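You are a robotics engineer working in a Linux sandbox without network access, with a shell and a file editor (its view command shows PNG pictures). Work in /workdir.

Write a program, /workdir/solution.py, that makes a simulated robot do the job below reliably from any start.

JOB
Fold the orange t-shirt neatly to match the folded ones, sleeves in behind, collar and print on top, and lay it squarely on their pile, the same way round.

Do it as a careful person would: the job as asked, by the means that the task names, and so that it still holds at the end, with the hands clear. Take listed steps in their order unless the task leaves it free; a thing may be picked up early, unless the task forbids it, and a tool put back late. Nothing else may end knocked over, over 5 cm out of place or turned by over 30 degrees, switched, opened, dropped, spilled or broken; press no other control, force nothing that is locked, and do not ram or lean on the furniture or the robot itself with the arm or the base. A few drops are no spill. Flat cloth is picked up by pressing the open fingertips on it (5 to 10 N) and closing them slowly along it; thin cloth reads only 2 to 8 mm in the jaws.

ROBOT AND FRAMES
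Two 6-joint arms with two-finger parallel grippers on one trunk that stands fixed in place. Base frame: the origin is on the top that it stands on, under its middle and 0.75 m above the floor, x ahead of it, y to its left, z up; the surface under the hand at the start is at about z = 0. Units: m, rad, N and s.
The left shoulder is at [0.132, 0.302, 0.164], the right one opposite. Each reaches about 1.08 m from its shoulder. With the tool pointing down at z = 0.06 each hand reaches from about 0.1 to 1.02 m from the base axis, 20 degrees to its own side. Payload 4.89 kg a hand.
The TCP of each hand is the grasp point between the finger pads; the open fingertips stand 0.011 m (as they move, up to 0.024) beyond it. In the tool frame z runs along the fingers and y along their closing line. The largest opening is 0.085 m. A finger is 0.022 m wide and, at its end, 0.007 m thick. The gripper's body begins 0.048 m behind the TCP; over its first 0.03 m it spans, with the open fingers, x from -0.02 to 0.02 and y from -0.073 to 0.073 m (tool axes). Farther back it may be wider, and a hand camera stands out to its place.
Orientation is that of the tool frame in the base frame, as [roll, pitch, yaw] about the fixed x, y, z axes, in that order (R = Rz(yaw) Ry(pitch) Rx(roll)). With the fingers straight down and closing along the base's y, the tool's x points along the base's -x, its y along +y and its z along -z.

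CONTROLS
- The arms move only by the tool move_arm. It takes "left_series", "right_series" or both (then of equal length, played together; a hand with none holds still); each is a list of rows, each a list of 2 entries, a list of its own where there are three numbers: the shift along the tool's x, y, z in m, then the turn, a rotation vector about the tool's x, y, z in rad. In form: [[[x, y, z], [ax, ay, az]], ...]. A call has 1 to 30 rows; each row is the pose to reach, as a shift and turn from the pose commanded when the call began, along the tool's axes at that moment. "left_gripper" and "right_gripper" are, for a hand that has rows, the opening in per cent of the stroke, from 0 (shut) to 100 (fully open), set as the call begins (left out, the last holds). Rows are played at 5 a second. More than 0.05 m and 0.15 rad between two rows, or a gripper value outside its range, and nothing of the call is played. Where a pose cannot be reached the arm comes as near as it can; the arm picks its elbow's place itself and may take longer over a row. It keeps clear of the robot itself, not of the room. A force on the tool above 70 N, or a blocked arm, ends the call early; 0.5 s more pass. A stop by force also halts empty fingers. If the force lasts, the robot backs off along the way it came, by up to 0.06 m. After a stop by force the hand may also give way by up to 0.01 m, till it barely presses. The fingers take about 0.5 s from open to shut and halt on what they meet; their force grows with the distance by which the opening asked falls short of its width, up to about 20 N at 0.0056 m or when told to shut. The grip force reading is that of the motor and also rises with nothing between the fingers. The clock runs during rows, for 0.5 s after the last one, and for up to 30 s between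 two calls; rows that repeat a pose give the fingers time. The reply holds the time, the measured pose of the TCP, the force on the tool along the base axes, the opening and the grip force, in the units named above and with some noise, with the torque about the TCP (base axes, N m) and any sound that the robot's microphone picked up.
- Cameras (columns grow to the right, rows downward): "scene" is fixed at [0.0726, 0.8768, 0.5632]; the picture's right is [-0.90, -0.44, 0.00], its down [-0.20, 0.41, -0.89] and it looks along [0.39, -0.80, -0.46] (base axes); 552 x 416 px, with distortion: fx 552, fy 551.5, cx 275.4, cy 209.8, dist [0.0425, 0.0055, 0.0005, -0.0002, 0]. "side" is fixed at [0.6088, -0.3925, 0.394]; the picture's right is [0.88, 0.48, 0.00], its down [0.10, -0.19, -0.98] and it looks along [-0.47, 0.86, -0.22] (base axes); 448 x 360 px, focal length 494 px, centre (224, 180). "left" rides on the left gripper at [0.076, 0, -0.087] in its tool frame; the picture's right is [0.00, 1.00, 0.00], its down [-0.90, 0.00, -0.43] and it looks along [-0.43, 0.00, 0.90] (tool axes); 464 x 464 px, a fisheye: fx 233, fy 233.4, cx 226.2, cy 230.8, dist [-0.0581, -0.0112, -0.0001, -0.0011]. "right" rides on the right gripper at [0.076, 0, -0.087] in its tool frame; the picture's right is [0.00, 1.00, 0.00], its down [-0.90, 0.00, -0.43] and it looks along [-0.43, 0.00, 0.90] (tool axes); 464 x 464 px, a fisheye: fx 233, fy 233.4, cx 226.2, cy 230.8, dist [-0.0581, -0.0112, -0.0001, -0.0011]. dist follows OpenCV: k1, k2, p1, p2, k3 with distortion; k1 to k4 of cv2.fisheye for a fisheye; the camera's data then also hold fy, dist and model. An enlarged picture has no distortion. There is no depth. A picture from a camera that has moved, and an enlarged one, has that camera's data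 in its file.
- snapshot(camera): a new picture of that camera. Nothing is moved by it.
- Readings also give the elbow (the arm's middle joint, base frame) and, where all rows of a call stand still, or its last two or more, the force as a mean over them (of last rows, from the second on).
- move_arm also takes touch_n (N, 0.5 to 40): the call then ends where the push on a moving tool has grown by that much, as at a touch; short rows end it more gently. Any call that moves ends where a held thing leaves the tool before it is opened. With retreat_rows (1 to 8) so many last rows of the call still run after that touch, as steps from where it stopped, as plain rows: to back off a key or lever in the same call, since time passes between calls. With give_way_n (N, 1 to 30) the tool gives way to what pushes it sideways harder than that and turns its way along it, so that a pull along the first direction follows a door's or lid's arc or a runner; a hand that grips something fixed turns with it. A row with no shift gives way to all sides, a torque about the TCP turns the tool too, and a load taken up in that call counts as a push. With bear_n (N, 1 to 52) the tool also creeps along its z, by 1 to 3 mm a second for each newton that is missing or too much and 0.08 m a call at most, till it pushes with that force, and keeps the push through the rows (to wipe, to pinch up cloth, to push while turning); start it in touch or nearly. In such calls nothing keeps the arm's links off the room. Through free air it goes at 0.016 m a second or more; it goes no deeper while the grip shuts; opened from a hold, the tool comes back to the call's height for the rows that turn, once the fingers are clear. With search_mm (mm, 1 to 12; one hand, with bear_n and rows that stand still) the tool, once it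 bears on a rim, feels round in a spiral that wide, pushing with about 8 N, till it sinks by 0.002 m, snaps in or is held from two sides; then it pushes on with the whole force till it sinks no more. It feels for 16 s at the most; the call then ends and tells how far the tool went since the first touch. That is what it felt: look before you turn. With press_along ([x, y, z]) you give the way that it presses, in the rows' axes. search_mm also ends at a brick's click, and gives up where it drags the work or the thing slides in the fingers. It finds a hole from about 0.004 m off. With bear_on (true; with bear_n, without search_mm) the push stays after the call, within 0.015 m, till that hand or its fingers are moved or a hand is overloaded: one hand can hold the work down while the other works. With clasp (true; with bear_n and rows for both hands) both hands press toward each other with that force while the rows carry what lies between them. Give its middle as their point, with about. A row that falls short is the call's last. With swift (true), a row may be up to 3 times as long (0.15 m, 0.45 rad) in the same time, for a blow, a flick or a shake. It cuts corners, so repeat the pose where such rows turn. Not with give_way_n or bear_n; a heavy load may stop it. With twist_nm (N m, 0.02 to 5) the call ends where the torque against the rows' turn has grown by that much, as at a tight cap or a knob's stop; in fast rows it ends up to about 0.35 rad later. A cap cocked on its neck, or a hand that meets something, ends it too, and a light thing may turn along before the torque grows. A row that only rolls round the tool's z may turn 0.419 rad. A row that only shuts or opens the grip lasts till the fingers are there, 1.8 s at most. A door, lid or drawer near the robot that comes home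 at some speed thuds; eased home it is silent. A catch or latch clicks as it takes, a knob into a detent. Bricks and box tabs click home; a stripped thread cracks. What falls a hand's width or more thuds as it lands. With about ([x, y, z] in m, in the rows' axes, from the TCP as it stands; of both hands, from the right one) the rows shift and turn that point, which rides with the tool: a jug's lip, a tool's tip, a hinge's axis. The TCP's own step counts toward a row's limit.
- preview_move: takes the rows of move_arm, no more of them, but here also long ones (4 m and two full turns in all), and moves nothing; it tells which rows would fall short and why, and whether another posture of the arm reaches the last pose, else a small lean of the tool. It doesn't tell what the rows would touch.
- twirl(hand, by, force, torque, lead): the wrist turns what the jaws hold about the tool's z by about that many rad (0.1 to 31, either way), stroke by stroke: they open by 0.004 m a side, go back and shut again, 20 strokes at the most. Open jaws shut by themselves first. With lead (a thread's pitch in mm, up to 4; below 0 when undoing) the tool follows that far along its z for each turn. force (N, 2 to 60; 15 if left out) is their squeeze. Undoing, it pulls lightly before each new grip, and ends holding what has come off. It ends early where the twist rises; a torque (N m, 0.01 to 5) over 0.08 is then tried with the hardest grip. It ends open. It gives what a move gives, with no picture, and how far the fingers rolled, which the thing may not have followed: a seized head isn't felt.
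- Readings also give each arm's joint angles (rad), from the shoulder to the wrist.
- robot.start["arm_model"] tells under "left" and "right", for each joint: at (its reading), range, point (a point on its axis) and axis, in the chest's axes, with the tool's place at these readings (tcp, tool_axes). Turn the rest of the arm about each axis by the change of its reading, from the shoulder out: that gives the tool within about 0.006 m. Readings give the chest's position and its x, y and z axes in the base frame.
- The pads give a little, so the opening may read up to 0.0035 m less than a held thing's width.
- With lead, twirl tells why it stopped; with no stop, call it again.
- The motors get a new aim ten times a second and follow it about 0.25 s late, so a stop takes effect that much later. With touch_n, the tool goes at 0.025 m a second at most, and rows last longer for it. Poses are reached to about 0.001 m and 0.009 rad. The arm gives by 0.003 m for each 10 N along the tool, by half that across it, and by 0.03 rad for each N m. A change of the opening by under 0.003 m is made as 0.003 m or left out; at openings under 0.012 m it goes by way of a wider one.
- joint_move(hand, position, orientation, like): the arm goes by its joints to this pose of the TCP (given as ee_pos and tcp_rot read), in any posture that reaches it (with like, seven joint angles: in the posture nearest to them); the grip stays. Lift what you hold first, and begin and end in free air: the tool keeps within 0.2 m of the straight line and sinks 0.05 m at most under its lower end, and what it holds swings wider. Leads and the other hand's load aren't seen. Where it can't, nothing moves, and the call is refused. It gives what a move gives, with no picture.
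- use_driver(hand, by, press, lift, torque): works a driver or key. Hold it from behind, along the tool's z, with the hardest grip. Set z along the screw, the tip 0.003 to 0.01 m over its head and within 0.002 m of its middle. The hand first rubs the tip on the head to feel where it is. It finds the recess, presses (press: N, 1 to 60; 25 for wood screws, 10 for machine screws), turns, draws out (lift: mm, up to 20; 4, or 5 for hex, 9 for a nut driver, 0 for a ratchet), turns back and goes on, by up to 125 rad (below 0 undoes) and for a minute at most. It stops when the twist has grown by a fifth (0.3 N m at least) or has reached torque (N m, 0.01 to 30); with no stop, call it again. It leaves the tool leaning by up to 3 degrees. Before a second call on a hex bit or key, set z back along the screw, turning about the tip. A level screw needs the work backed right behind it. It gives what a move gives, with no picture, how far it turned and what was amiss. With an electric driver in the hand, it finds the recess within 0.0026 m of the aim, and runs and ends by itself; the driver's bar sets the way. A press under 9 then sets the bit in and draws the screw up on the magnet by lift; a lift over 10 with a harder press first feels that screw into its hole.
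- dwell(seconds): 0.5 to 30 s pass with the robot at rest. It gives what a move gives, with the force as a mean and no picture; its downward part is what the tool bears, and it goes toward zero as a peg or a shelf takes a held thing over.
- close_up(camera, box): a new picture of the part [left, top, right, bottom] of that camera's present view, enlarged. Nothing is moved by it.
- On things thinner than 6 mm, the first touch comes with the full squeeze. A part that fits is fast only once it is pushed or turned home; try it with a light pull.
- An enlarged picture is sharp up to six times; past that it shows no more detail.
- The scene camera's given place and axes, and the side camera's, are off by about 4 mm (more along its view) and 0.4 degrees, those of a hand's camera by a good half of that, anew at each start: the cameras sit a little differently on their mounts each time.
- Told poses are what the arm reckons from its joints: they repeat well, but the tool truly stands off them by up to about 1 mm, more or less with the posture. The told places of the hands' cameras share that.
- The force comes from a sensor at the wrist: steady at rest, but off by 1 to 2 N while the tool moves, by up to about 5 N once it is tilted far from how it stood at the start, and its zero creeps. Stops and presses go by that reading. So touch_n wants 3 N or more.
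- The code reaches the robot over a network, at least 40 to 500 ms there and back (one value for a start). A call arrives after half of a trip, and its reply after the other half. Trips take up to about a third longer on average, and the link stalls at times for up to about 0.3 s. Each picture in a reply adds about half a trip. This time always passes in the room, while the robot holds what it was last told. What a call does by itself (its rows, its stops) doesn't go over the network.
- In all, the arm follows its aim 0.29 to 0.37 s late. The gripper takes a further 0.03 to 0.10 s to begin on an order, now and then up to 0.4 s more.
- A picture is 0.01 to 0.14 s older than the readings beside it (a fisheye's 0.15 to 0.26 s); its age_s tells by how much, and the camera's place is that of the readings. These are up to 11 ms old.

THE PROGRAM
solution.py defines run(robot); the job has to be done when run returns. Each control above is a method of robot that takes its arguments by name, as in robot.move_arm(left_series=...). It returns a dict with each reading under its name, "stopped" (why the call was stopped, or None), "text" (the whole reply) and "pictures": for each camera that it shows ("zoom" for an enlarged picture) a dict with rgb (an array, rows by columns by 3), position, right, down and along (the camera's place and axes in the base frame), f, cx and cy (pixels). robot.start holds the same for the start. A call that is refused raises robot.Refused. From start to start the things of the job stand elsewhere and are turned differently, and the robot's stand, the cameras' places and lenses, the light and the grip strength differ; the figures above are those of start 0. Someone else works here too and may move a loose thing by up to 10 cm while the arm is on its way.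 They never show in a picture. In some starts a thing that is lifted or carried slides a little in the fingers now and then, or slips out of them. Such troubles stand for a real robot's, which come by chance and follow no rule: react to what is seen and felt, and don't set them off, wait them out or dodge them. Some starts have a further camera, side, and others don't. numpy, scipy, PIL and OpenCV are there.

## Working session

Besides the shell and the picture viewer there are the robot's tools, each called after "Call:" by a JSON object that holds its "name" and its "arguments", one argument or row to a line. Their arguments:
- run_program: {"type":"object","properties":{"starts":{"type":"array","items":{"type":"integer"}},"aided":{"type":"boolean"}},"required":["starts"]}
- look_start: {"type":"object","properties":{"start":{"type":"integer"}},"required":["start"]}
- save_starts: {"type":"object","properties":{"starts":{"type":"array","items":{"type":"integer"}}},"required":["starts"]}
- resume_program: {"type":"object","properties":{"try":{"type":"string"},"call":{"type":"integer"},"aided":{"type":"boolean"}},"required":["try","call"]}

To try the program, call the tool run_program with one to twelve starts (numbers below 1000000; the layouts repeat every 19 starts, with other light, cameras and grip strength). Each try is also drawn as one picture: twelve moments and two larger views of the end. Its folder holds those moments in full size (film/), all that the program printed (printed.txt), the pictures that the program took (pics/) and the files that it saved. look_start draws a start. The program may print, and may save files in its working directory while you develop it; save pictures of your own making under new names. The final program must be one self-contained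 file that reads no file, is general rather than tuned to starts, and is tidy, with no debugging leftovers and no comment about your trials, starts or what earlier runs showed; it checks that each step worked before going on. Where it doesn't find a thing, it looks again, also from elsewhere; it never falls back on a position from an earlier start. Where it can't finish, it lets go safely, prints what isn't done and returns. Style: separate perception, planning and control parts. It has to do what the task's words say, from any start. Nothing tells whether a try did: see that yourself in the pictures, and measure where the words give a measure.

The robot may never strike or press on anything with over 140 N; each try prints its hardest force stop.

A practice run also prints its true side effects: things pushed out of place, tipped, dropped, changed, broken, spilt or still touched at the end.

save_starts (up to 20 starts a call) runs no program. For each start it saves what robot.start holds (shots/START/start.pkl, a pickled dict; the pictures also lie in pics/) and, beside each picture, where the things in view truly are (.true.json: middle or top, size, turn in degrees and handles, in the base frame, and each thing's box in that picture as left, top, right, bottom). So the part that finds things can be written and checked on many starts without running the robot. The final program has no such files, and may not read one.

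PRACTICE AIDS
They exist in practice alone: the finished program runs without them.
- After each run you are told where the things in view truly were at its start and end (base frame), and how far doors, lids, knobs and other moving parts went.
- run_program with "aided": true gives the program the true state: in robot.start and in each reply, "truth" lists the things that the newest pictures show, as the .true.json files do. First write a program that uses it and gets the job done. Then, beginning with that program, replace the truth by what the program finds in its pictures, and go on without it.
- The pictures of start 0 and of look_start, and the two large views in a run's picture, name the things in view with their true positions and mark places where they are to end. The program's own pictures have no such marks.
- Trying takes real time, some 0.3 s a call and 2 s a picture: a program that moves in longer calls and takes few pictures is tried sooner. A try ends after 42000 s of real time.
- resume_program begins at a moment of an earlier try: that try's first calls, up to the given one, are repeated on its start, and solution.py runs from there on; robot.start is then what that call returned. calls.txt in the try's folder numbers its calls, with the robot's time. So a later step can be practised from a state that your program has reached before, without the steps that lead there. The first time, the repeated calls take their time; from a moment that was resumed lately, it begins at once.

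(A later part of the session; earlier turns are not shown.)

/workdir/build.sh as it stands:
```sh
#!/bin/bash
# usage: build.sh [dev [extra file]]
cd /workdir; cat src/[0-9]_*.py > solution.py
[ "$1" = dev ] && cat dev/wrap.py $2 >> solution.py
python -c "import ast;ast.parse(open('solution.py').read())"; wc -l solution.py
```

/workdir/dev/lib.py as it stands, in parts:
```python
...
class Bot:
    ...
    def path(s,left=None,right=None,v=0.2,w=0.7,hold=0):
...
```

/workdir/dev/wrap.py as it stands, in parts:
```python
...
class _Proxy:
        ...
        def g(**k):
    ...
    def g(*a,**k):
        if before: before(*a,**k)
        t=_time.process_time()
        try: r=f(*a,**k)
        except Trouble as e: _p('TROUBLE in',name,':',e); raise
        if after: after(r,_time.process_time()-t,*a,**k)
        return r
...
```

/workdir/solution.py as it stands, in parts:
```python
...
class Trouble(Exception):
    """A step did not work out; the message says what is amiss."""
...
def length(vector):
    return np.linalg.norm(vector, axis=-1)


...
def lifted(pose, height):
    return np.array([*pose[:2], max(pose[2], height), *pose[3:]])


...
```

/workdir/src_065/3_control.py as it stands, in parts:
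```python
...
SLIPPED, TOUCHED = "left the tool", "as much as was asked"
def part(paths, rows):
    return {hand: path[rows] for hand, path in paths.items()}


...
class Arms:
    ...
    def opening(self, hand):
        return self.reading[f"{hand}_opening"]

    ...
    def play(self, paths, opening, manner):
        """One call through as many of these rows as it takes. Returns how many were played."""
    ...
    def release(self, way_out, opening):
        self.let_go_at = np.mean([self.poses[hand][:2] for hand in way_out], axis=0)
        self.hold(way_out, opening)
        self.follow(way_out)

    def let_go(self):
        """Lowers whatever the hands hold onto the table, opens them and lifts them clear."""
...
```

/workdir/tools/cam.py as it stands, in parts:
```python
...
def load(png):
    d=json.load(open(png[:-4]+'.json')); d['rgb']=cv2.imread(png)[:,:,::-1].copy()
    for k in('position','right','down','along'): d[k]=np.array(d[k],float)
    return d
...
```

View /workdir/viz/a.png

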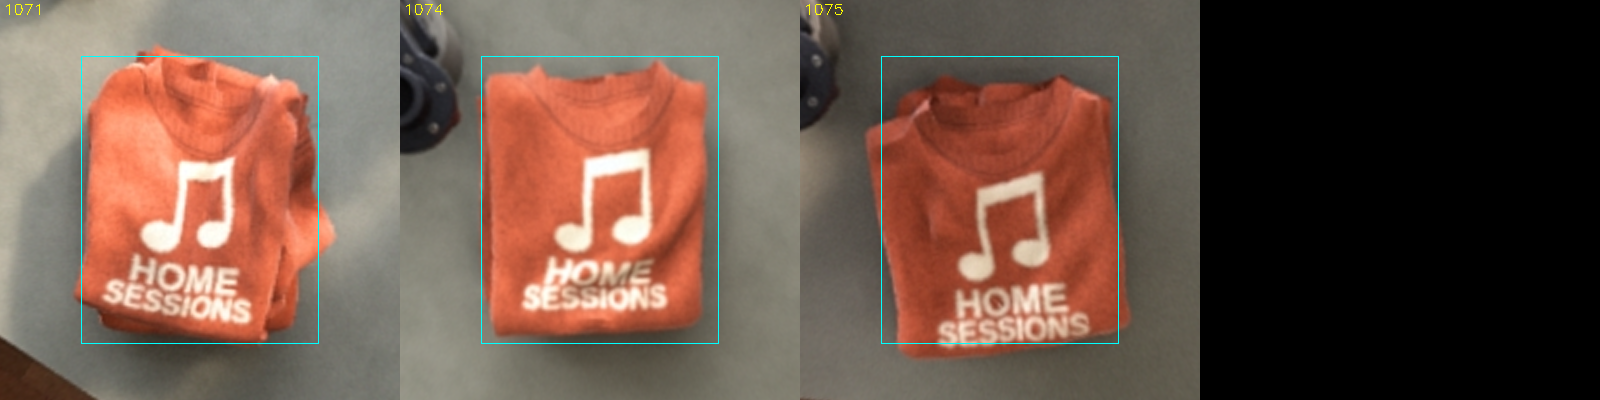

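```bash
cd /workdir; cat src/3_control.py
```

```text
# ======================================================================================================
# Control
# ======================================================================================================

EMPTY, WELL_FILLED, PINCH_FORCE, TAUT_FORCE = 0.0005, 0.0013, 6.0, 3.0
LOOKING_OPENING, MOST_STEERING, PAT_DEPTH = 0.05, 0.04, 0.01
SLIPPED, TOUCHED = "left the tool", "as much as was asked"


def part(paths, rows):
    return {hand: path[rows] for hand, path in paths.items()}


def raised(poses, by):
    return {hand: shifted_up(pose, by) for hand, pose in poses.items()}


class Arms:
    """Both arms and their grippers, moved through poses in the base frame."""

    def __init__(self, robot):
        self.robot, self.reading = robot, robot.start
        self.poses = {hand: self.measured(hand) for hand in HANDS}
        self.let_go_at = None

    def measured(self, hand):
        axes = Rotation.from_euler("xyz", self.reading[f"{hand}_tcp_rot"]).as_matrix()
        lean = np.arccos(np.clip(-axes[2, 2], -1, 1)) * unit(heading(-axes[:, 2]))
        upright = FINGERS_DOWN @ tool_axes(np.array([0, 0, 0, 0, *lean])).T @ axes
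        joints = self.reading[f"{hand}_joint angles"]
        roughly = SIDE[hand] * (joints[6] - joints[0])
        return np.array([*self.reading[f"{hand}_ee_pos"], roughly + wrap(heading(-upright[:, 0]) - roughly), *lean])

    def opening(self, hand):
        return self.reading[f"{hand}_opening"]

    def push(self, hand):
        return self.reading[f"{hand}_force"][2]

    def view(self, hand, level):
        picture = self.robot.snapshot(camera=hand)["pictures"][hand]
        return View(picture, [arm_balls(arm, self.poses[arm], self.opening(arm))[0] for arm in HANDS], level)

    def play(self, paths, opening, manner):
        """One call through as many of these rows as it takes. Returns how many were played."""
        series = {}
        for hand, rows in paths.items():
            axes = tool_axes(self.poses[hand])
            turns = Rotation.from_matrix(axes.T @ tool_axes(rows)).as_rotvec()
            series[hand] = np.stack([(rows[:, :3] - self.poses[hand][:3]) @ axes, turns], axis=1)
        jumps = np.max([length(np.diff(rows[:, 1], axis=0)) for rows in series.values()], axis=0) > 0.149
        count = min(1 + np.argmax([*jumps, True]), 30)
        call = {f"{hand}_series": rows[:count].tolist() for hand, rows in series.items()}
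        if opening is not None:
            call |= {f"{hand}_gripper": 100 * opening / STROKE for hand in paths}
        self.reading = self.robot.move_arm(**call, **manner)
        measured = {hand: self.measured(hand) for hand in paths}
        if self.reading["stopped"]:
            count = 1 + np.argmin(sum(length(paths[hand][:count] - measured[hand]) for hand in paths))
        for hand, rows in paths.items():
            pose, error = rows[count - 1].copy(), measured[hand] - rows[count - 1]
            if self.reading["stopped"] or "bear_n" in manner or length(error[:3]) > 0.004:
                pose[:3] = measured[hand][:3]
            if length(error[3:]) > 0.02:
                pose[3:] = measured[hand][3:]
            self.poses[hand] = pose
        if self.reading["stopped"] and not any(reason in self.reading["stopped"] for reason in (SLIPPED, TOUCHED)):
            raise Trouble("a hand was stopped on its way")
        return count

    def follow(self, paths, opening=None, **manner):
        """Moves the hands through their knots. Returns None, or what is left of the paths after a stop."""
        hands, knots = list(paths), np.stack([np.atleast_2d(path) for path in paths.values()], axis=1)
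        while len(knots):
            knots = subdivide([[self.poses[hand] for hand in hands], *knots])[1:]
            count = self.play(dict(zip(hands, knots.swapaxes(0, 1))), opening, manner)
            if self.reading["stopped"]:
                return dict(zip(hands, knots[min(count, len(knots) - 1):].swapaxes(0, 1)))
            knots, opening = knots[count:], None
        return None

    def hold(self, hands, opening=None, rows=1, **manner):
        self.follow({hand: [self.poses[hand]] * rows for hand in hands}, opening, **manner)

    def travel(self, goal, table, opening):
        """Takes the empty hands to these poses and lets them come to rest. Returns whether they got there."""
        for attempt in range(3):
            if attempt:
                self.follow(plan_retreat(self.poses, table))
            paths = plan_transit(self.poses, goal, table) or {hand: [pose] for hand, pose in self.poses.items()}
            self.follow({hand: [*path[1:], path[-1]] for hand, path in paths.items()}, opening)
            if all(length(self.poses[hand][:3] - pose[:3]) < 0.02 for hand, pose in goal.items()):
                return True
        return False

    def pinch(self, poses, opening, force, by_feel):
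        """Presses the open fingertips on flat cloth and closes them along it."""
        unloaded = {hand: self.push(hand) for hand in poses}
        heights = {hand: fingertip_reach(opening, length(pose[4:])) + 0.002 for hand, pose in poses.items()}
        self.follow({hand: [(*pose[:2], heights[hand] + above, *pose[3:]) for above in (0.012, 0.0)]
                     for hand, pose in poses.items()}, opening, **({"touch_n": force - 2} if by_feel else {}))
        light = [hand for hand in poses if self.push(hand) - unloaded[hand] < force / 2]
        if by_feel:
            self.hold(poses, rows=7, bear_n=force)
            self.hold(poses, 0.0, rows=4, bear_n=force)
            return
        if light:
            self.hold(light, bear_n=force)
        self.follow(raised({hand: self.poses[hand] for hand in poses}, 0.002), 0.0)

    def holding(self, hands):
        return [hand for hand in hands if EMPTY < self.opening(hand) < 0.03]

    def grasp(self, poses, opening, grip):
        """Takes the cloth at these poses, a heap as it stands and flat cloth by pinching."""
        empty = poses
        for attempt, enough in enumerate((WELL_FILLED, WELL_FILLED, EMPTY)):
            if attempt:
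                self.follow(raised(empty, 0.02), opening)
            if grip is Grip.CLUTCH and attempt < 2:
                self.follow(raised(empty, -0.035 * attempt))
                self.hold(empty, 0.0)
            else:
                self.pinch(empty, min(opening, 0.05), PINCH_FORCE + 2 * attempt, grip is Grip.FEEL)
            empty = {hand: pose for hand, pose in poses.items() if self.opening(hand) < enough}
            if not empty:
                return
        self.hold(poses, opening)
        self.follow(raised(poses, 0.09))
        raise Missed("the fingers came up empty")

    def convey(self, paths, all_hands=False):
        """Carries the cloth along these paths for as long as one hand has it, or all hands where that is asked.
        Returns whether every hand has kept it."""
        rest, kept = self.follow(paths), True
        while rest is not None:
            if all_hands or not self.holding(paths):
                return False
            rest, kept = self.follow(rest), False
        return kept and len(self.holding(paths)) == len(paths)

    def stretch(self, paths, table):
        """Lifts the cloth and draws the hands apart till it is taut. Returns the rest of the paths for that width."""
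        apart = length((paths["left"] - paths["right"])[:, :2])
        top, widest = np.argmax(paths["left"][:, 2]), np.argmax(apart > apart.max() - 1e-6)
        if self.convey(part(paths, slice(top + 1))) and widest > top:
            self.follow(part(paths, slice(top + 1, widest + 1)), touch_n=TAUT_FORCE)
        taut = length((self.poses["left"] - self.poses["right"])[:2])
        return narrowed(part(paths, slice(max(top, widest), None)), max(taut - 0.02, 0.16), table)

    def steer(self, paths, pile, table):
        """Draws the packet over the pile's edge, with halts to see how its tail runs. Returns the rest of the
        path, bent so that the tail falls in line. It gets half of the way there by itself."""
        (hand, planned), = paths.items()
        path, row, shift = planned, 0, 0.0
        for halt in steering_halts(planned, pile):
            self.convey({hand: [*path[row:halt + 1], path[halt]]})
            if not self.holding(paths):
                break
            offset = tail_offset(self.view(hand, PACKET_LEVEL), table, pile)
            row, shift = halt + 1, np.clip((shift - offset) / 2, -MOST_STEERING, MOST_STEERING)
            path = np.vstack([path[:row], steered(hand, planned[row:], shift, pile, table)])
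        return {hand: path[row:]}

    def smooth(self, hand, path, narrow, wide):
        """Sets the fingers lightly on the cloth at every other pose, spreads them along it, and pats it there."""
        sinking = fingertip_reach(narrow, 0.0) - fingertip_reach(wide, 0.0) + PAT_DEPTH
        for above, spot in zip(path[1:-2:2], path[2:-2:2]):
            self.follow({hand: [above, *(shifted_up(spot, by) for by in (0.03, 0.012, 0.0, 0.0))]}, narrow)
            self.follow({hand: [*(shifted_up(spot, by) for by in (0.0, 0.0, 0.0, -sinking, -sinking)), above]}, wide)
        self.follow({hand: path[-1]})

    def touch(self, move, carry):
        """Smooths or pushes the cloth without taking hold of it."""
        for hand, path in carry.paths.items():
            if move.grip is Grip.SMOOTH:
                self.smooth(hand, path, move.opening, move.release)
            else:
                self.follow({hand: path[1:]})

    def carry(self, move, carry, table):
        """Takes the cloth, carries it and lets it go. Returns whether it stayed in the fingers."""
        self.grasp(part(carry.paths, 1), move.opening, move.grip)
        paths = part(carry.paths, slice(2, None))
        if move.stretch:
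            paths = self.stretch(paths, table)
        if move.steer_by is not None:
            paths = self.steer(paths, move.steer_by, table)
        kept = bool(self.holding(paths)) and self.convey(part(paths, slice(-2)), move.undo_on_slip)
        if move.undo_on_slip and not kept and self.holding(paths):
            paths = way_back(carry.paths, self.poses)
            self.convey(part(paths, slice(-2)))
        if self.holding(paths):
            self.release(part(paths, slice(-2, None)), move.release)
        else:
            self.release({hand: lifted(self.poses[hand], CLEAR_HEIGHT) for hand in paths}, move.release)
        return kept

    def release(self, way_out, opening):
        self.let_go_at = np.mean([self.poses[hand][:2] for hand in way_out], axis=0)
        self.hold(way_out, opening)
        self.follow(way_out)

    def let_go(self):
        """Lowers whatever the hands hold onto the table, opens them and lifts them clear."""
        holding = self.holding(HANDS)
        if holding:
            with contextlib.suppress(Trouble):
                self.follow({hand: self.poses[hand] * (1, 1, 0, 1, 1, 1) + (0, 0, 0.07, 0, 0, 0) for hand in holding})
        with contextlib.suppress(Trouble):
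            self.release({hand: lifted(pose, CLEAR_HEIGHT) for hand, pose in self.poses.items()}, LOOKING_OPENING)


# ======================================================================================================
# The job
# ======================================================================================================

LOOKOUTS = {"left": [(0.36, 0.36, 0.42, 0, 0, 0)], "right": [(0.3, 0.04, 0.42, 0, 0, 0)]}
LOOKOUT_BEHIND = {"right": [(0.22, -0.12, 0.45, 0, 0.09, 0), (0.1, -0.16, 0.46, 0, 0.26, 0)]}
BERTHS = (0.0, 0.02, 0.04, 0.06)
CENTRED, NEAT, SQUARE_ENOUGH, TUCKABLE = 0.01, 0.022, 0.03, 0.055


class Job:
    """The steps of the job. Each looks first, and the next look checks what it did."""

    def __init__(self, robot):
        self.arms = Arms(robot)
        self.table = self.room = self.lane = self.shirt = None
        self.just_shifted = False

    def look(self, places, level, tried=()):
        hand, poses = plan_view(places, self.arms.poses, self.table, tried)
        self.arms.travel(poses, self.table, LOOKING_OPENING)
        return self.arms.view(hand, level), poses[hand]

    def find(self, places, level, without=None):
        """The cloth nearest to these places. Where it is missing or partly hidden, it looks from elsewhere."""
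        found, tried = [], []
        for _ in range(3):
            view, pose = self.look(places, level, tried)
            middle, tried = places.mean(0), tried + [pose]
            cloths = [cloth for cloth in find_cloths(view, self.table, without) if length(cloth.centre - middle) < 0.35]
            if not cloths:
                places = middle + 1.4 * (places - middle)
                continue
            found.append(min(cloths, key=lambda cloth: length(cloth.centre - middle)))
            if found[-1].unseen < 0.02:
                break
            places = found[-1].surroundings(0.05)
        if not found:
            raise Trouble("the cloth is nowhere to be seen")
        return min(found, key=lambda cloth: cloth.unseen)

    def find_shirt(self, places, level=FLAT_LEVEL):
        self.shirt = self.find(places, level, self.room.pile)
        return self.shirt

    def find_pile(self):
        """Measures the pile anew, in case it has been shifted."""
        pile = self.room.pile
        for margin in (0.03, 0.1):
            seen = fit_packet(self.find(pile.corners(margin), PILE_LEVEL), pile.frame.angle)
            if seen is not None and length(seen.frame.origin - pile.frame.origin) < 0.15:
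                self.room.pile = seen
                return

    def overview(self):
        views = []
        for lookouts in (LOOKOUTS, LOOKOUT_BEHIND):
            self.arms.follow({hand: knots + knots[-1:] for hand, knots in lookouts.items()}, STROKE)
            views += [self.arms.view(hand, 0.0) for hand in lookouts]
        return views

    def survey(self):
        """Finds the table, the pile, the shirt and what else lies about, and picks the lane."""
        views = self.overview()
        self.table = find_table(views)
        glimpses = [cloth for view in views for cloth in find_cloths(view, self.table)]
        glimpses.sort(key=lambda cloth: cloth.unseen)
        elsewhere = [place for place in 0.4 * unit(np.arange(8) * np.pi / 4) if self.table.inside(place) > 0]
        spots = [cloth.surroundings(0.02) for cloth in glimpses] + [around(place, 0.2) for place in elsewhere]
        pile, known = None, []
        for spot in spots:
            unexplored = all(length(spot.mean(0) - cloth.centre) > 0.12 for cloth in known)
            if unexplored and (pile is None or self.shirt is None):
                with contextlib.suppress(Trouble):
                    known.append(self.find(spot, PILE_LEVEL))
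                    packet = fit_packet(known[-1])
                    pile, self.shirt = pile or packet, self.shirt or (None if packet else known[-1])
        if pile is None or self.shirt is None:
            raise Trouble("the pile was not found" if pile is None else "the shirt was not found")
        self.room = Room(self.table, pile, distance_from(find_clutter(views, self.table, glimpses)))
        self.lane = plan_lane(self.room)

    def approach(self, moves):
        """Takes the hands above the first of these moves for which there is room. Returns it and its carry."""
        move, carry = plan_carry(moves, self.arms.poses, self.table)
        if not self.arms.travel(part(carry.paths, 0) | carry.standby, self.table, move.opening):
            raise Missed("a hand could not get to its place")
        return move, carry

    def perform(self, *moves):
        """Makes one of these moves, unless a last look shows that the shirt has been shifted. Returns whether the
        cloth stayed in the fingers, and where they let go."""
        move, carry = self.approach(moves)
        hand, path = next(iter(carry.paths.items()))
        self.just_shifted = not self.just_shifted and has_moved(
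            self.shirt, self.arms.view(hand, self.shirt.view.level), self.table, path[1, :2])
        if self.just_shifted:
            raise Missed("the shirt was shifted")
        return self.arms.carry(move, carry, self.table), self.arms.let_go_at

    def spread(self):
        """Works the shirt till it lies flat and face down in the lane. Returns its frame."""
        whole_lane = self.lane.to_base([*grid((-0.02, 0.15, 0.32), (-0.23, 0.23)), (0.46, -0.15), (0.46, 0.15)])
        face_up, misses = False, 0
        for _ in range(8):
            frame, misfit = find_lie(self.shirt, self.lane)
            just_turned, face_up = face_up, misfit < NEARLY_FLAT and is_face_up(self.shirt, frame)
            if misfit < FLAT and lie_apart(frame, self.lane) < 0.08 and not (face_up or just_turned):
                return frame
            moves = plan_spreading(self.shirt, frame if misfit < NEARLY_FLAT else None, self.lane, self.room)
            try:
                kept, place = self.perform(*moves[max(misses - 1, 0) % len(moves):])
                self.find_shirt(whole_lane if kept else around(place, 0.22))
                misses = 0
            except Missed:
                self.find_shirt(self.shirt.surroundings(0.08), self.shirt.view.level)
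                misses += 1
        raise Trouble("the shirt could not be spread flat")

    def fold_sides(self, frame, folded):
        """Folds both sides and their sleeves onto the back, and whatever sticks out after that. Both folds go by
        the same middle line unless the shirt has shifted between them. Returns the shirt's frame."""
        misfit = 0.0
        for side in (1, -1, 1):
            for _ in range(3):
                edges = (overhangs if side in folded else side_edges)(self.shirt, frame, side)
                if not edges:
                    break
                moves = [plan_side_fold(edges, self.shirt.inner, frame, side, self.room, berth) for berth in BERTHS]
                with contextlib.suppress(Missed):
                    self.perform(*moves)
                    folded = {*folded, side}
                seen, misfit = fit_shirt(self.find_shirt(self.shirt.surroundings(0.02)), frame, folded)
                if misfit < 0.03 and (len(folded) != 1 or lie_apart(seen, frame) > 0.025):
                    frame = seen if folded else plan_middle_line(self.shirt, seen)
        if misfit > 0.03 or len(folded) < 2:
            raise Trouble("the sides could not be folded in")
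        return frame

    def fold(self, frame):
        """Folds the sides in and then the upper half over the lower one. Returns the packet."""
        frame, folded = plan_middle_line(self.shirt, frame), set()
        for _ in range(3):
            frame, folded = self.fold_sides(frame, folded), {1, -1}
            places = self.shirt.surroundings(0.03)
            with contextlib.suppress(Missed):
                move = plan_half_fold(shoulder_edges(self.shirt, frame), collar_end(self.shirt, frame), frame)
                if self.perform(move)[0]:
                    places = frame.to_base(grid((-0.04, 0.26), (-0.12, 0.12)))
            packet = fit_packet(self.find_shirt(places, PACKET_LEVEL), frame.angle + np.pi)
            if packet is not None:
                return packet
            frame, misfit = fit_shirt(self.shirt, frame, folded)
            if misfit > 0.04:
                break
        raise Trouble("the shirt could not be folded in half")

    def spread_and_fold(self):
        """Begins anew from the spreading where a fold has gone wrong."""
        for _ in range(2):
            with contextlib.suppress(Trouble):
                return self.fold(self.spread())
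            self.arms.let_go()
            self.find_shirt(self.shirt.surroundings(0.05))
        return self.fold(self.spread())

    def find_stack(self, packet):
        """Looks at the pile together with the packet that lies on it."""
        self.shirt = self.find(np.vstack([self.room.pile.corners(0.04), packet.corners(0.04)]), STACKED_LEVEL)
        return self.shirt

    def stack(self, packet):
        """Draws the packet onto the pile, in as many stages as it takes."""
        self.find_pile()
        for _ in range(5):
            tow = plan_tow(packet, self.room)
            with contextlib.suppress(Missed):
                packet = towed(packet, tow, self.perform(tow)[1])
            if self.room.off_pile(packet.frame.origin) > 0.09:
                packet = fit_packet(self.find_shirt(packet.corners(0.07), PACKET_LEVEL), packet.frame.angle)
            else:
                packet = by_its_collar(self.find_stack(packet), packet, self.room.pile)
            if packet is None:
                raise Trouble("the folded shirt came apart on its way to the pile")
            if length(packet.frame.origin - self.room.pile.frame.origin) < 0.035:
                return
        raise Trouble("the folded shirt could not be brought onto the pile")

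    def tidy(self, move):
        """Strokes the packet on the pile, where there is room for that, and looks at it anew."""
        with contextlib.suppress(Trouble):
            self.arms.touch(*self.approach([move]))
        self.find_stack(self.room.pile)

    def square_up(self):
        """Smooths the packet, centres its top layer, and tucks in what hangs over the pile."""
        pile = self.room.pile
        self.tidy(plan_smoothing(pile))
        for _ in range(2):
            offset = top_offset(self.shirt, pile)
            if abs(offset) > CENTRED:
                self.tidy(plan_centring(offset, pile))
        overhang, place, side = worst_overhang(self.shirt, pile)
        before = TUCKABLE
        for _ in range(2):
            if NEAT < overhang < before:
                self.tidy(plan_tuck(place, side, pile))
                before = overhang - 0.002
                overhang, place, side = worst_overhang(self.shirt, pile)
        if overhang > SQUARE_ENOUGH:
            raise Trouble("the shirt does not lie squarely on the pile")


def run(robot):
    job = Job(robot)
    try:
        job.survey()
        job.stack(job.spread_and_fold())
        job.square_up()
    except (Trouble, robot.Refused) as trouble:
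        job.arms.let_go()
        print(f"Not done: {trouble}.")
```

```bash
cd /workdir; for s in 1068 1069 1070; do echo == $s; ls runs/069_start$s; cat runs/069_start$s/printed.txt; tail -5 runs/069_start$s/calls.txt; ls -la --time-style=full-iso runs/069_start$s/pics | tail -3; done; for s in 1071 1074 1075; do ls -la --time-style=full-iso runs/069_start$s/pics/*.png | sed -n '1p;$p'; done
```

```text
== 1068
calls.txt
film
film.png
pics
printed.txt
solution.py
Not done: the controller broke the call off; the robot may have moved.
12 58.8 s move_arm
13 61.8 s move_arm
14 69.9 s move_arm
15 71.3 s move_arm
16 72.5 s move_arm
-rw-r--r-- 1 agent agent 279785 1970-01-01 00:00:00.000000000 +0000 012_right.png
-rw-r--r-- 1 agent agent    280 1970-01-01 00:00:00.000000000 +0000 015_left.json
-rw-r--r-- 1 agent agent 250632 1970-01-01 00:00:00.000000000 +0000 015_left.png
== 1069
calls.txt
film
film.png
pics
printed.txt
solution.py
Not done: the controller broke the call off; the robot may have moved.
12 48.3 s move_arm
13 51.5 s move_arm
14 58.9 s move_arm
15 60.1 s move_arm
16 61.3 s move_arm
-rw-r--r-- 1 agent agent 286902 1970-01-01 00:00:00.000000000 +0000 011_right.png
-rw-r--r-- 1 agent agent    275 1970-01-01 00:00:00.000000000 +0000 014_right.json
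-rw-r--r-- 1 agent agent 266592 1970-01-01 00:00:00.000000000 +0000 014_right.png
== 1070
calls.txt
film
film.png
pics
printed.txt
solution.py
Not done: the controller broke the call off; the robot may have moved.
12 54.4 s move_arm
13 57.9 s move_arm
14 66.1 s move_arm
15 67.9 s move_arm
16 69.0 s move_arm
-rw-r--r-- 1 agent agent 269673 1970-01-01 00:00:00.000000000 +0000 011_right.png
-rw-r--r-- 1 agent agent    280 1970-01-01 00:00:00.000000000 +0000 014_left.json
-rw-r--r-- 1 agent agent 300372 1970-01-01 00:00:00.000000000 +0000 014_left.png
-rw-r--r-- 1 agent agent 351719 1970-01-01 00:00:00.000000000 +0000 runs/069_start1071/pics/000_left.png
-rw-r--r-- 1 agent agent 299798 1970-01-01 00:00:00.000000000 +0000 runs/069_start1071/pics/246_right.png
-rw-r--r-- 1 agent agent 271779 1970-01-01 00:00:00.000000000 +0000 runs/069_start1074/pics/000_left.png
-rw-r--r-- 1 agent agent 267239 1970-01-01 00:00:00.000000000 +0000 runs/069_start1074/pics/130_right.png
-rw-r--r-- 1 agent agent 307044 1970-01-01 00:00:00.000000000 +0000 runs/069_start1075/pics/000_left.png
-rw-r--r-- 1 agent agent 292199 1970-01-01 00:00:00.000000000 +0000 runs/069_start1075/pics/163_right.png
```

```bash
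cd /workdir; for b in 046 047 056 057 058 059 060 061 062 063 064 065 066 067 068 069; do n=$(ls -d runs/${b}_* 2>/dev/null | wc -l); echo "$b n=$n: $(for d in runs/${b}_*; do stat -c '%y' $d | cut -c12-16; done | sort | tr '\n' ' ') | birth $(for d in runs/${b}_*; do stat -c '%w' $d | cut -c12-16; done | sort -u | tr '\n' ' ')"; done; ls -la --time-style=full-iso dev/solution_v*.py solution.py dev/ends; sed -n 1,60p src/0_head.py; cat dev/wrap.py | head -60
```

```text
046 n=12: 12:11 12:15 12:16 12:16 12:17 12:18 12:19 12:19 12:21 12:30 12:34 12:38  | birth 10:44 10:45 
047 n=12: 14:29 14:30 14:31 14:31 14:33 14:34 14:38 14:38 14:38 14:41 14:42 14:43  | birth 13:02 13:03 
056 n=12: 18:49 18:54 18:55 18:57 18:58 18:58 18:58 18:59 19:01 19:08 19:10 19:13  | birth 17:43 17:44 
057 n=1: 20:17  | birth 19:21 
058 n=1: 20:21  | birth 20:19 
059 n=1: 20:26  | birth 20:22 
060 n=1: 20:32  | birth 20:27 
061 n=1: 21:17  | birth 20:35 
062 n=1: 21:19  | birth 21:18 
063 n=1: 21:22  | birth 21:20 
064 n=12: 22:50 22:54 22:56 22:56 22:56 23:00 23:05 23:07 23:08 23:10 23:12 23:20  | birth 21:23 
065 n=12: 00:54 00:56 00:58 00:59 00:59 01:00 01:00 01:00 01:04 01:09 01:21 23:23  | birth 23:23 23:24 
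066 n=1: 02:06  | birth 01:29 
067 n=1: 02:25  | birth 02:11 
068 n=1: 02:39  | birth 02:29 
069 n=12: 02:52 02:52 02:52 02:52 02:53 02:53 03:18 03:18 03:19 04:18 04:52 05:10  | birth 02:52 02:53 02:54 
-rw-r--r-- 1 agent agent 83240 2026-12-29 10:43:17.338834543 +0000 dev/solution_v1.py
-rw-r--r-- 1 agent agent 84201 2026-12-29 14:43:56.389246189 +0000 dev/solution_v2.py
-rw-r--r-- 1 agent agent 84620 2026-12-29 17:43:11.209118239 +0000 dev/solution_v3.py
-rw-r--r-- 1 agent agent 86059 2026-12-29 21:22:35.744369452 +0000 dev/solution_v4.py
-rw-r--r-- 1 agent agent 86363 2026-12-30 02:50:08.452390834 +0000 dev/solution_v5.py
-rw-r--r-- 1 agent agent 86363 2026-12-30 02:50:08.363289420 +0000 solution.py

dev/ends:
total 32
drwxr-xr-x 2 agent agent 4096 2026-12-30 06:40:53.154667666 +0000 .
drwxr-xr-x 4 agent agent 4096 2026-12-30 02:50:08.451289416 +0000 ..
-rw-r--r-- 1 agent agent  605 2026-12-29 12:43:01.309572007 +0000 046.txt
-rw-r--r-- 1 agent agent  598 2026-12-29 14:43:56.395491614 +0000 047.txt
-rw-r--r-- 1 agent agent  604 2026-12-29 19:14:30.610277323 +0000 056.txt
-rw-r--r-- 1 agent agent  603 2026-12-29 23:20:58.787853008 +0000 064.txt
-rw-r--r-- 1 agent agent  557 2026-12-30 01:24:11.647521003 +0000 065.txt
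-rw-r--r-- 1 agent agent  155 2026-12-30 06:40:53.162667666 +0000 069.txt
"""Fold the orange t-shirt like the folded ones and lay it on their pile.

The shirt is drawn out of its heap, spread face down in a free lane of the table, and folded in from both sides
and then in half. The packet is drawn by its fold onto the pile, steered into line on the way, smoothed, centred,
and tucked in where it hangs over. Every step starts from a new picture, which also checks the step before.

A hand's pose is (x, y, z, yaw, lean x, lean y). At yaw 0 the fingers close along y and the camera rides on
the -x side. The lean is how far the wrist is tipped away from above the fingertips, in rad.
"""

import contextlib
import enum
import itertools
from dataclasses import dataclass

import cv2
import numpy as np
from scipy import ndimage, optimize
from scipy.spatial.transform import Rotation


class Trouble(Exception):
    """A step did not work out; the message says what is amiss."""


class Missed(Trouble):
    """The cloth was not there to be taken where it had been seen, and nothing was done with it."""


# ======================================================================================================
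# Geometry of the robot and the shirt
# ======================================================================================================

UP = np.array([0.0, 0.0, 1.0])
FINGERS_DOWN = np.diag([-1.0, 1.0, -1.0])
QUARTER = np.pi / 2

HANDS = ("left", "right")
OTHER = {"left": "right", "right": "left"}
SIDE = {"left": 1.0, "right": -1.0}
SHOULDER = {hand: np.array([0.06, 0.42 * SIDE[hand], 0.164]) for hand in HANDS}
UPPER_ARM, FOREARM, WRIST_OFFSET, WRIST_LINK, TOOL_LENGTH = 0.425, 0.392, 0.134, 0.1, 0.242
STROKE, CLOSED_TIPS = 0.085, 0.024
CAMERA_PLACE = np.array([0.076, 0.0, -0.087])
CAMERA_AXIS = np.array([-0.43, 0.0, 0.903])

# The balls that stand for each link, from the arm's foot to its wrist: their number and their radius, and
# the berth that the robot keeps between them and its other parts.
LINK_BALLS = (3, 4, 9, 4, 9, 4, 3, 4)
LINK_RADII = np.repeat((0.072, 0.06, 0.052, 0.06, 0.042, 0.042, 0.042, 0.042), LINK_BALLS)
LINK_BERTHS = np.repeat((0.02, 0.024, 0.02, 0.008, 0.02, 0.03, 0.006, 0.003), (3, 4, 13, 6, 1, 2, 4, 7))
# Balls for the gripper and its camera: x, y, z in the tool frame, how y follows the opening, and radius.
GRIPPER = np.array(
    [[0.0, side * y, z, side * follow, radius] for side in (-1, 1) for y, z, follow, radius in
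     ((0.004, 0.006, 0.5, 0.014), (0.006, -0.014, 0.5, 0.016), (0.016, -0.04, 0.43, 0.019),
      (0.036, -0.066, 0.17, 0.022), (0.015, -0.08, 0.0, 0.03))]
    + [[0.04, 0.0, -0.11, 0.0, 0.022], [0.078, 0.0, -0.097, 0.0, 0.026]])
BALL_RADII = np.append(LINK_RADII, GRIPPER[:, 4])
BERTH_RADII = np.append(LINK_RADII + LINK_BERTHS, GRIPPER[:, 4])
FOOT_BALLS, NEAR_BALLS, ARM_BALLS, WRIST_BALLS = slice(0, 3), slice(0, 16), slice(7, None), slice(29, None)


# ---- development wrapper ----
import os as _os, sys as _sys, time as _time, pickle as _pickle, traceback as _tb, functools as _ft
_log=None; _n=[0]; _truth=[None]; _marks=[]; _imgs=[]; _job=[None]; _t=[0.0]
def _p(*a): print(*a,file=_log,flush=True)
def _r(x,n=3): return np.round(np.asarray(x,float),n).tolist()
class _Proxy:
    def __init__(s,r): s._r=r; s.start=r.start; s.Refused=r.Refused
    def __getattr__(s,name):
        f=getattr(s._r,name)
        def g(**k):
            t=_time.time(); _n[0]+=1
            try: r=f(**k)
            except Exception as e: _p('#%d REFUSED'%_n[0],name,e); raise
            if r.get('truth') is not None: _truth[0]=r['truth']
            if 't' in r: _t[0]=r['t']
            if name=='move_arm':
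                hs=[h for h in HANDS if h+'_series' in k]
                extra=[l[:260] for l in r['text'].split('\n') if not l.startswith(('t:','left_','right_','chest')) and 'joints allow' not in l and not l.startswith(('stops so far','hardest press')) and l!=r['stopped']]
                _p('  #%d t=%.1f (%.0fs) n=%d'%(_n[0],r['t'],_time.time()-t,len(k[hs[0]+'_series'])),*['%s=%s'%(a,v if isinstance(v,bool) else round(v,1)) for a,v in k.items() if 'series' not in a and a!='right_gripper' or a=='right_gripper' and len(hs)==1],
                   *['%s %s o=%.4f F=%s'%(h[0],_r(r[h+'_ee_pos']),r[h+'_opening'],r[h+'_force']) for h in hs],'STOP '+r['stopped'][:110] if r['stopped'] else '',*['NOTE '+e for e in extra if e.strip()])
            return r
        return g
def _tr():
    for t in _truth[0] or []:
        if t['name']=='orange t-shirt': _p('TRUTH c',t['centre'],'own',t.get('own_corners'),'neck',t.get('neck'),'open',t.get('lies_open'),'top',t.get('top_z'))
        elif 'folded' in t['name']: _p('PILE',{k:v for k,v in t.items() if k in('centre','top_z','turn','neck','corners')})
def _px(p): return tuple(int(round(v)) for v in (np.asarray(p)-MAP_CORNER)/CELL)
def _save():
    if not _imgs: return
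    im,c,label,k=_imgs[-1]; im=im.transpose(1,0,2)[::-1,::-1]; x,y=_px(c); R,C=MAP_CELLS-1-x,MAP_CELLS-1-y; r=160
    im=np.pad(im,((r,r),(r,r),(0,0)))[R:R+2*r,C:C+2*r].copy(); cv2.putText(im,'%s #%d'%(label,k),(3,14),0,0.5,(0,255,255),1)
    cv2.imwrite('v%02d.png'%len(_imgs),im)
def _mark(P,col,rad=1):
    if _imgs:
        for p in np.atleast_2d(P): cv2.circle(_imgs[-1][0],_px(p),rad,col,-1)
        _save()
def _wrap(owner,name,after=None,before=None):
    f=getattr(owner,name) if not isinstance(owner,dict) else owner[name]
    @_ft.wraps(f)
    def g(*a,**k):
        if before: before(*a,**k)
        t=_time.process_time()
        try: r=f(*a,**k)
        except Trouble as e: _p('TROUBLE in',name,':',e); raise
        if after: after(r,_time.process_time()-t,*a,**k)
        return r
    if isinstance(owner,dict): owner[name]=g
    else: setattr(owner,name,g)
_G=globals(); _views={}
def _after_cloths(r,dt,view,*a,**k):
    for c in r: _views[id(c)]=view
    while len(_views)>5: _views.pop(next(iter(_views)))
def _after_find(c,dt,*a,**k):
    v=_views[id(c)]; im=v.rgb[:,:,::-1].astype(np.uint8).copy(); im[~v.seen]=im[~v.seen]//2+np.uint8([60,0,0])
    for p in c.outline[::3]: im[_px(p)[::-1]]=(0,255,0)
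    _imgs.append((im,c.centre,_os.getcwd().split('start')[-1],_n[0])); _save()
    _p('FOUND v%02d #%d c=%s area=%.3f span=%.3f unseen=%.2f white=%d'%(len(_imgs),_n[0],_r(c.centre),c.area,c.span,c.unseen,len(c.white))); _tr()
    j=_job[0]
```

```bash
cd /workdir; export OMP_NUM_THREADS=1 OPENBLAS_NUM_THREADS=1; cp -r src src_069; python - <<'E'
p='src/3_control.py'; s=open(p).read()
def rep(a,b):
    global s
    assert s.count(a)==1,(a,s.count(a)); s=s.replace(a,b)
rep('''SLIPPED, TOUCHED = "left the tool", "as much as was asked"
''','''SLIPPED, TOUCHED = "left the tool", "as much as was asked"
MOST_ROWS, MOST_REFUSALS = 30, 3
''')
rep('''class Arms:
''','''def nearest_row(paths, poses):
    return np.argmin(sum(length(path - poses[hand]) for hand, path in paths.items()))


class Arms:
''')
rep('''        self.let_go_at = None

    def measured''','''        self.let_go_at, self.refusals = None, 0

    def measured''')
rep("count = min(1 + np.argmax([*jumps, True]), 30)","count = min(1 + np.argmax([*jumps, True]), MOST_ROWS)")
rep("        self.reading = self.robot.move_arm(**call, **manner)\n","        self.reading, self.refusals = self.robot.move_arm(**call, **manner), 0\n")
rep("count = 1 + np.argmin(sum(length(paths[hand][:count] - measured[hand]) for hand in paths))","count = 1 + nearest_row(part(paths, slice(count)), measured)")
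rep('''    def follow(self, paths, opening=None, **manner):''','''    def recover(self, paths):
        """Reads anew where the hands are after a call that was broken off. Returns the row to go on from."""
        self.refusals += 1
        self.reading = self.robot.dwell(seconds=0.5)
        self.poses |= {hand: self.measured(hand) for hand in paths}
        if self.refusals > MOST_REFUSALS:
            raise Trouble("the robot keeps refusing to move")
        return nearest_row(part(paths, slice(MOST_ROWS)), self.poses)

    def follow(self, paths, opening=None, **manner):''')
rep('''            count = self.play(dict(zip(hands, knots.swapaxes(0, 1))), opening, manner)
''','''            rows = dict(zip(hands, knots.swapaxes(0, 1)))
            try:
                count = self.play(rows, opening, manner)
            except self.robot.Refused:
                knots = knots[self.recover(rows):]
                continue
''')
rep('''            with contextlib.suppress(Trouble):
                self.follow({hand: self.poses[hand] * (1, 1, 0''','''            with contextlib.suppress(Trouble, self.robot.Refused):
                self.follow({hand: self.poses[hand] * (1, 1, 0''')
rep('''        with contextlib.suppress(Trouble):
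            self.release({hand: lifted(pose''','''        with contextlib.suppress(Trouble, self.robot.Refused):
            self.release({hand: lifted(pose''')
open(p,'w').write(s)
E
./build.sh; diff dev/solution_v5.py solution.py | grep -c '^[<>]'; awk 'length>120' solution.py | wc -l; grep -n "def subdivide" -A14 solution.py; grep -rl "dwell" dev tools runs/*/calls.txt 2>/dev/null | head -3
cat > /tmp/mock.py <<'E'
import pickle,glob,sys,numpy as np
sys.path.insert(0,'/workdir'); sys.dont_write_bytecode=True
import solution as S
from scipy.spatial.transform import Rotation as R
st=pickle.load(open(sorted(glob.glob('/workdir/shots/*/start.pkl'))[0],'rb'))
class Robot:
    class Refused(Exception): pass
    def __init__(s,fail,frac,dead=False): s.start=dict(st); s.r=dict(st,stopped=None); s.n=0; s.fail=fail; s.frac=frac; s.dead=dead
    def dwell(s,seconds):
        if s.dead: raise s.Refused('dead')
        return dict(s.r)
    def move_arm(s,**k):
        s.n+=1; bad=s.n in s.fail
        for h in S.HANDS:
            if h+'_series' not in k: continue
            rows=np.array(k[h+'_series']); assert 1<=len(rows)<=30
            d=np.diff(np.vstack([np.zeros((1,2,3)),rows]),axis=0); assert np.linalg.norm(d[:,0],axis=1).max()<=0.05 and np.linalg.norm(d[:,1],axis=1).max()<=0.15
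            i=int(s.frac*len(rows)) if bad else len(rows)
            if i==0: continue
            if h+'_gripper' in k: s.r[h+'_opening']=k[h+'_gripper']*0.00085
            A=R.from_euler('xyz',s.r[h+'_tcp_rot']); s.r[h+'_ee_pos']=list(np.array(s.r[h+'_ee_pos'])+A.apply(rows[i-1,0])); s.r[h+'_tcp_rot']=list((A*R.from_rotvec(rows[i-1,1])).as_euler('xyz'))
        if bad: raise s.Refused('broke off')
        return dict(s.r)
for fail,frac,dead in (((),0,0),((1,),0,0),((1,),.5,0),((1,),1,0),((1,2,3),.3,0),(range(99),0,0),(range(99),0,1)):
    r=Robot(fail,frac,dead); a=S.Arms(r); g={'left':[(0.36,0.36,0.42,0.4,0,0),(0.6,0.3,0.1,0.6,0.1,0)],'right':[(0.3,0.04,0.42,0,0,0),(0.3,-0.3,0.2,-0.3,0,0)]}
    try: a.follow(g,0.03); print(fail,frac,'calls',r.n,'err',max(np.abs(a.measured(h)-g[h][-1]).max() for h in g).round(5),round(a.opening('left'),3))
    except (S.Trouble,r.Refused) as e: a.let_go(); print(fail,'gave up cleanly:',e,r.n)
E
python /tmp/mock.py
```

```text
1687 solution.py
33
0
697:def subdivide(knots, rows=1):
698-    """Poses between these knots, at most so many rows of a call apart."""
699-    knots = np.asarray(knots, float)
700-    steps = np.diff(knots, axis=0)
701-    sizes = np.maximum(length(steps[..., :3]) / ROW_SHIFT, (np.abs(steps[..., 3]) + length(steps[..., 4:])) / ROW_TURN)
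702-    counts = np.ceil(sizes.reshape(len(steps), -1).max(-1) / rows + 1e-9).astype(int)
703-    return np.concatenate([knots[:1]] + [np.linspace(a, b, n + 1)[1:] for a, b, n in zip(knots, knots[1:], counts)])
704-
705-
706-def shifted_up(poses, by):
707-    return poses + (0, 0, by, 0, 0, 0)
708-
709-
710-def lifted(pose, height):
711-    return np.array([*pose[:2], max(pose[2], height), *pose[3:]])
runs/003_start4/calls.txt
runs/007_start0/calls.txt
runs/007_start16/calls.txt
() 0 calls 1 err 0.0 0.03
(1,) 0 calls 2 err 0.0 0.03
(1,) 0.5 calls 2 err 0.0 0.03
(1,) 1 calls 2 err 0.0 0.03
(1, 2, 3) 0.3 calls 4 err 0.0 0.03
range(0, 99) gave up cleanly: the robot keeps refusing to move 5
range(0, 99) gave up cleanly: dead 2
```

```bash
cd /workdir; cp solution.py dev/solution_v6.py; grep -h "dwell(" runs/003_start4/solution.py runs/007_start0/solution.py | head -3; grep -c "development wrapper" solution.py
```

```text
    r=robot.dwell(seconds=5); print(time.time()-t, r.keys()); print(r['text'])
0
```

Call:
{"name": "run_program", "arguments": {
  "starts": [1083,1088,1096]
}}

```text
start 1083: the program ran to its end; ended at 242 s after 99 calls; force stops 0; side effects: none; picture: runs/070_start1083/film.png
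truly, at the start (base frame, m): orange t-shirt middle [0.285, 0.34, 0.034], its own corners (two of the hem, then the upper outer ends) [[0.365, 0.335, 0.001], [0.293, 0.332, 0.001], [0.243, 0.441, 0.001], [0.331, 0.273, 0.001]], the middle of its top edge [0.206, 0.361, 0.01], 18% lying open; window handle middle [0.779, 0.006, 0.377], turned to 0.0 degrees (shut 0.0, open 90.0)
truly, at the end (base frame, m): orange t-shirt middle [0.117, -0.23, 0.053], its own corners (two of the hem, then the upper outer ends) [[0.213, -0.241, 0.051], [0.199, -0.29, 0.053], [0.111, -0.263, 0.054], [0.137, -0.244, 0.048]], the middle of its top edge [0.201, -0.292, 0.058], 26% lying open; folded orange t-shirt middle [0.112, -0.223, 0.031], turned -111.0 degrees; folded orange t-shirt middle [0.121, -0.223, 0.01], turned -112.0 degrees; red plug middle [0.212, -0.441, 0.007], turned 90.0 degrees; red plug middle [0.212, -0.483, 0.007], turned 90.0 degrees
truly, parts that move: window handle turns from 0 (shut) to 90 (open) degrees: 0 at the start, 0 to 0 on the way, 0 at the end; window sash turns from 0 (shut) to 80 (open) degrees: 0 at the start, 0 to 0 on the way, 0 at the end; synthesizer tune knob turns from 0 (shut) to 270 (open) degrees: 135 at the start, 135 to 135 on the way, 135 at the end; synthesizer speed knob turns from 0 (shut) to 270 (open) degrees: 135 at the start, 135 to 135 on the way, 135 at the end

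start 1088: the program ran to its end; ended at 243 s after 95 calls; force stops 0; side effects: none; picture: runs/070_start1088/film.png
truly, at the start (base frame, m): orange t-shirt middle [0.396, 0.334, 0.034], its own corners (two of the hem, then the upper outer ends) [[0.467, 0.37, 0.001], [0.406, 0.331, 0.001], [0.308, 0.4, 0.001], [0.469, 0.3, 0.001]], the middle of its top edge [0.316, 0.312, 0.01], 18% lying open; window handle middle [0.779, 0.006, 0.377], turned to 0.0 degrees (shut 0.0, open 90.0)
truly, at the end (base frame, m): orange t-shirt middle [0.103, -0.192, 0.054], its own corners (two of the hem, then the upper outer ends) [[0.194, -0.183, 0.051], [0.161, -0.251, 0.054], [0.091, -0.254, 0.051], [0.13, -0.203, 0.054]], the middle of its top edge [0.201, -0.236, 0.043], 27% lying open; folded orange t-shirt middle [0.108, -0.197, 0.031], turned -115.0 degrees; folded orange t-shirt middle [0.113, -0.194, 0.01], turned -116.0 degrees; red plug middle [0.212, -0.441, 0.007], turned 90.0 degrees; red plug middle [0.212, -0.483, 0.007], turned 90.0 degrees; synthesizer level knob middle [0.308, -0.814, 0.064], turned to 135.0 degrees (shut 0.0, open 270.0); synthesizer decay knob middle [0.308, -0.758, 0.064], turned to 135.0 degrees (shut 0.0, open 270.0); red patch lead middle [0.341, -0.462, 0.003]; green plug middle [0.212, -0.524, 0.007], turned 90.0 degrees; synthesizer speed knob middle [0.308, -0.702, 0.064], turned to 135.0 degrees (shut 0.0, open 270.0); patch synthesizer middle [0.252, -0.73, 0.029], turned -90.0 degrees; green plug middle [0.212, -0.566, 0.007], turned 90.0 degrees
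truly, parts that move: window handle turns from 0 (shut) to 90 (open) degrees: 0 at the start, 0 to 0 on the way, 0 at the end; synthesizer tune knob turns from 0 (shut) to 270 (open) degrees: 135 at the start, 135 to 135 on the way, 135 at the end; synthesizer level knob turns from 0 (shut) to 270 (open) degrees: 135 at the start, 135 to 135 on the way, 135 at the end; synthesizer decay knob turns from 0 (shut) to 270 (open) degrees: 135 at the start, 135 to 135 on the way, 135 at the end; synthesizer speed knob turns from 0 (shut) to 270 (open) degrees: 135 at the start, 135 to 135 on the way, 135 at the end

start 1096: the program ran to its end; ended at 250 s after 96 calls; force stops 0; side effects: none; picture: runs/070_start1096/film.png
truly, at the start (base frame, m): orange t-shirt middle [0.273, 0.338, 0.034], its own corners (two of the hem, then the upper outer ends) [[0.346, 0.368, 0.001], [0.283, 0.334, 0.001], [0.19, 0.41, 0.001], [0.344, 0.298, 0.001]], the middle of its top edge [0.192, 0.321, 0.01], 18% lying open; window handle middle [0.779, 0.006, 0.377], turned to 0.0 degrees (shut 0.0, open 90.0)
truly, at the end (base frame, m): orange t-shirt middle [0.13, -0.21, 0.054], its own corners (two of the hem, then the upper outer ends) [[0.222, -0.214, 0.051], [0.214, -0.254, 0.051], [0.13, -0.249, 0.057], [0.138, -0.259, 0.051]], the middle of its top edge [0.228, -0.246, 0.048], 26% lying open; folded orange t-shirt middle [0.135, -0.206, 0.031], turned -110.0 degrees; folded orange t-shirt middle [0.141, -0.206, 0.01], turned -112.0 degrees; red plug middle [0.212, -0.441, 0.007], turned 90.0 degrees; red plug middle [0.212, -0.483, 0.007], turned 90.0 degrees
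truly, parts that move: window handle turns from 0 (shut) to 90 (open) degrees: 0 at the start, 0 to 0 on the way, 0 at the end; window sash turns from 0 (shut) to 80 (open) degrees: 0 at the start, 0 to 0 on the way, 0 at the end; synthesizer tune knob turns from 0 (shut) to 270 (open) degrees: 135 at the start, 135 to 135 on the way, 135 at the end; synthesizer speed knob turns from 0 (shut) to 270 (open) degrees: 135 at the start, 135 to 135 on the way, 135 at the end
```

```bash
cd /workdir; export OMP_NUM_THREADS=1 OPENBLAS_NUM_THREADS=1; cat > dev/ends/070.txt <<'E'
1083 0.112 -0.223 -111 0.117 -0.23 0.201 -0.292
1088 0.108 -0.197 -115 0.103 -0.192 0.201 -0.236
1096 0.135 -0.206 -110 0.13 -0.21 0.228 -0.246
E
timeout 200 python tools/judge.py 070 400; cat runs/070_*/printed.txt; for d in runs/070_*; do stat -c '%w %y' $d; done
```

```text
1083 L0  beyond edges collar/left/fold/right [ 0.007  0.    -0.008  0.014] size diff [-0.001  0.014] turn -5 bulge 0.003 centre [ 0.007 -0.005] neck y -0.033 (off own middle -0.025)
1088 L5  beyond edges collar/left/fold/right [ 0.     0.003  0.001 -0.001] size diff [0.001 0.002] turn 2 bulge 0.003 centre [-0.007  0.002] neck y 0.004 (off own middle 0.000)
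1096 L13 beyond edges collar/left/fold/right [-0.002 -0.007 -0.003  0.004] size diff [-0.006 -0.004] turn 1 bulge 0.004 centre [-0.003 -0.005] neck y -0.006 (off own middle -0.002)
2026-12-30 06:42:57.394662087 +0000 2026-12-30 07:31:26.866531426 +0000
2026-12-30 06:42:58.054662057 +0000 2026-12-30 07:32:07.034529622 +0000
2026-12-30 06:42:57.622662077 +0000 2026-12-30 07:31:19.198531770 +0000
```

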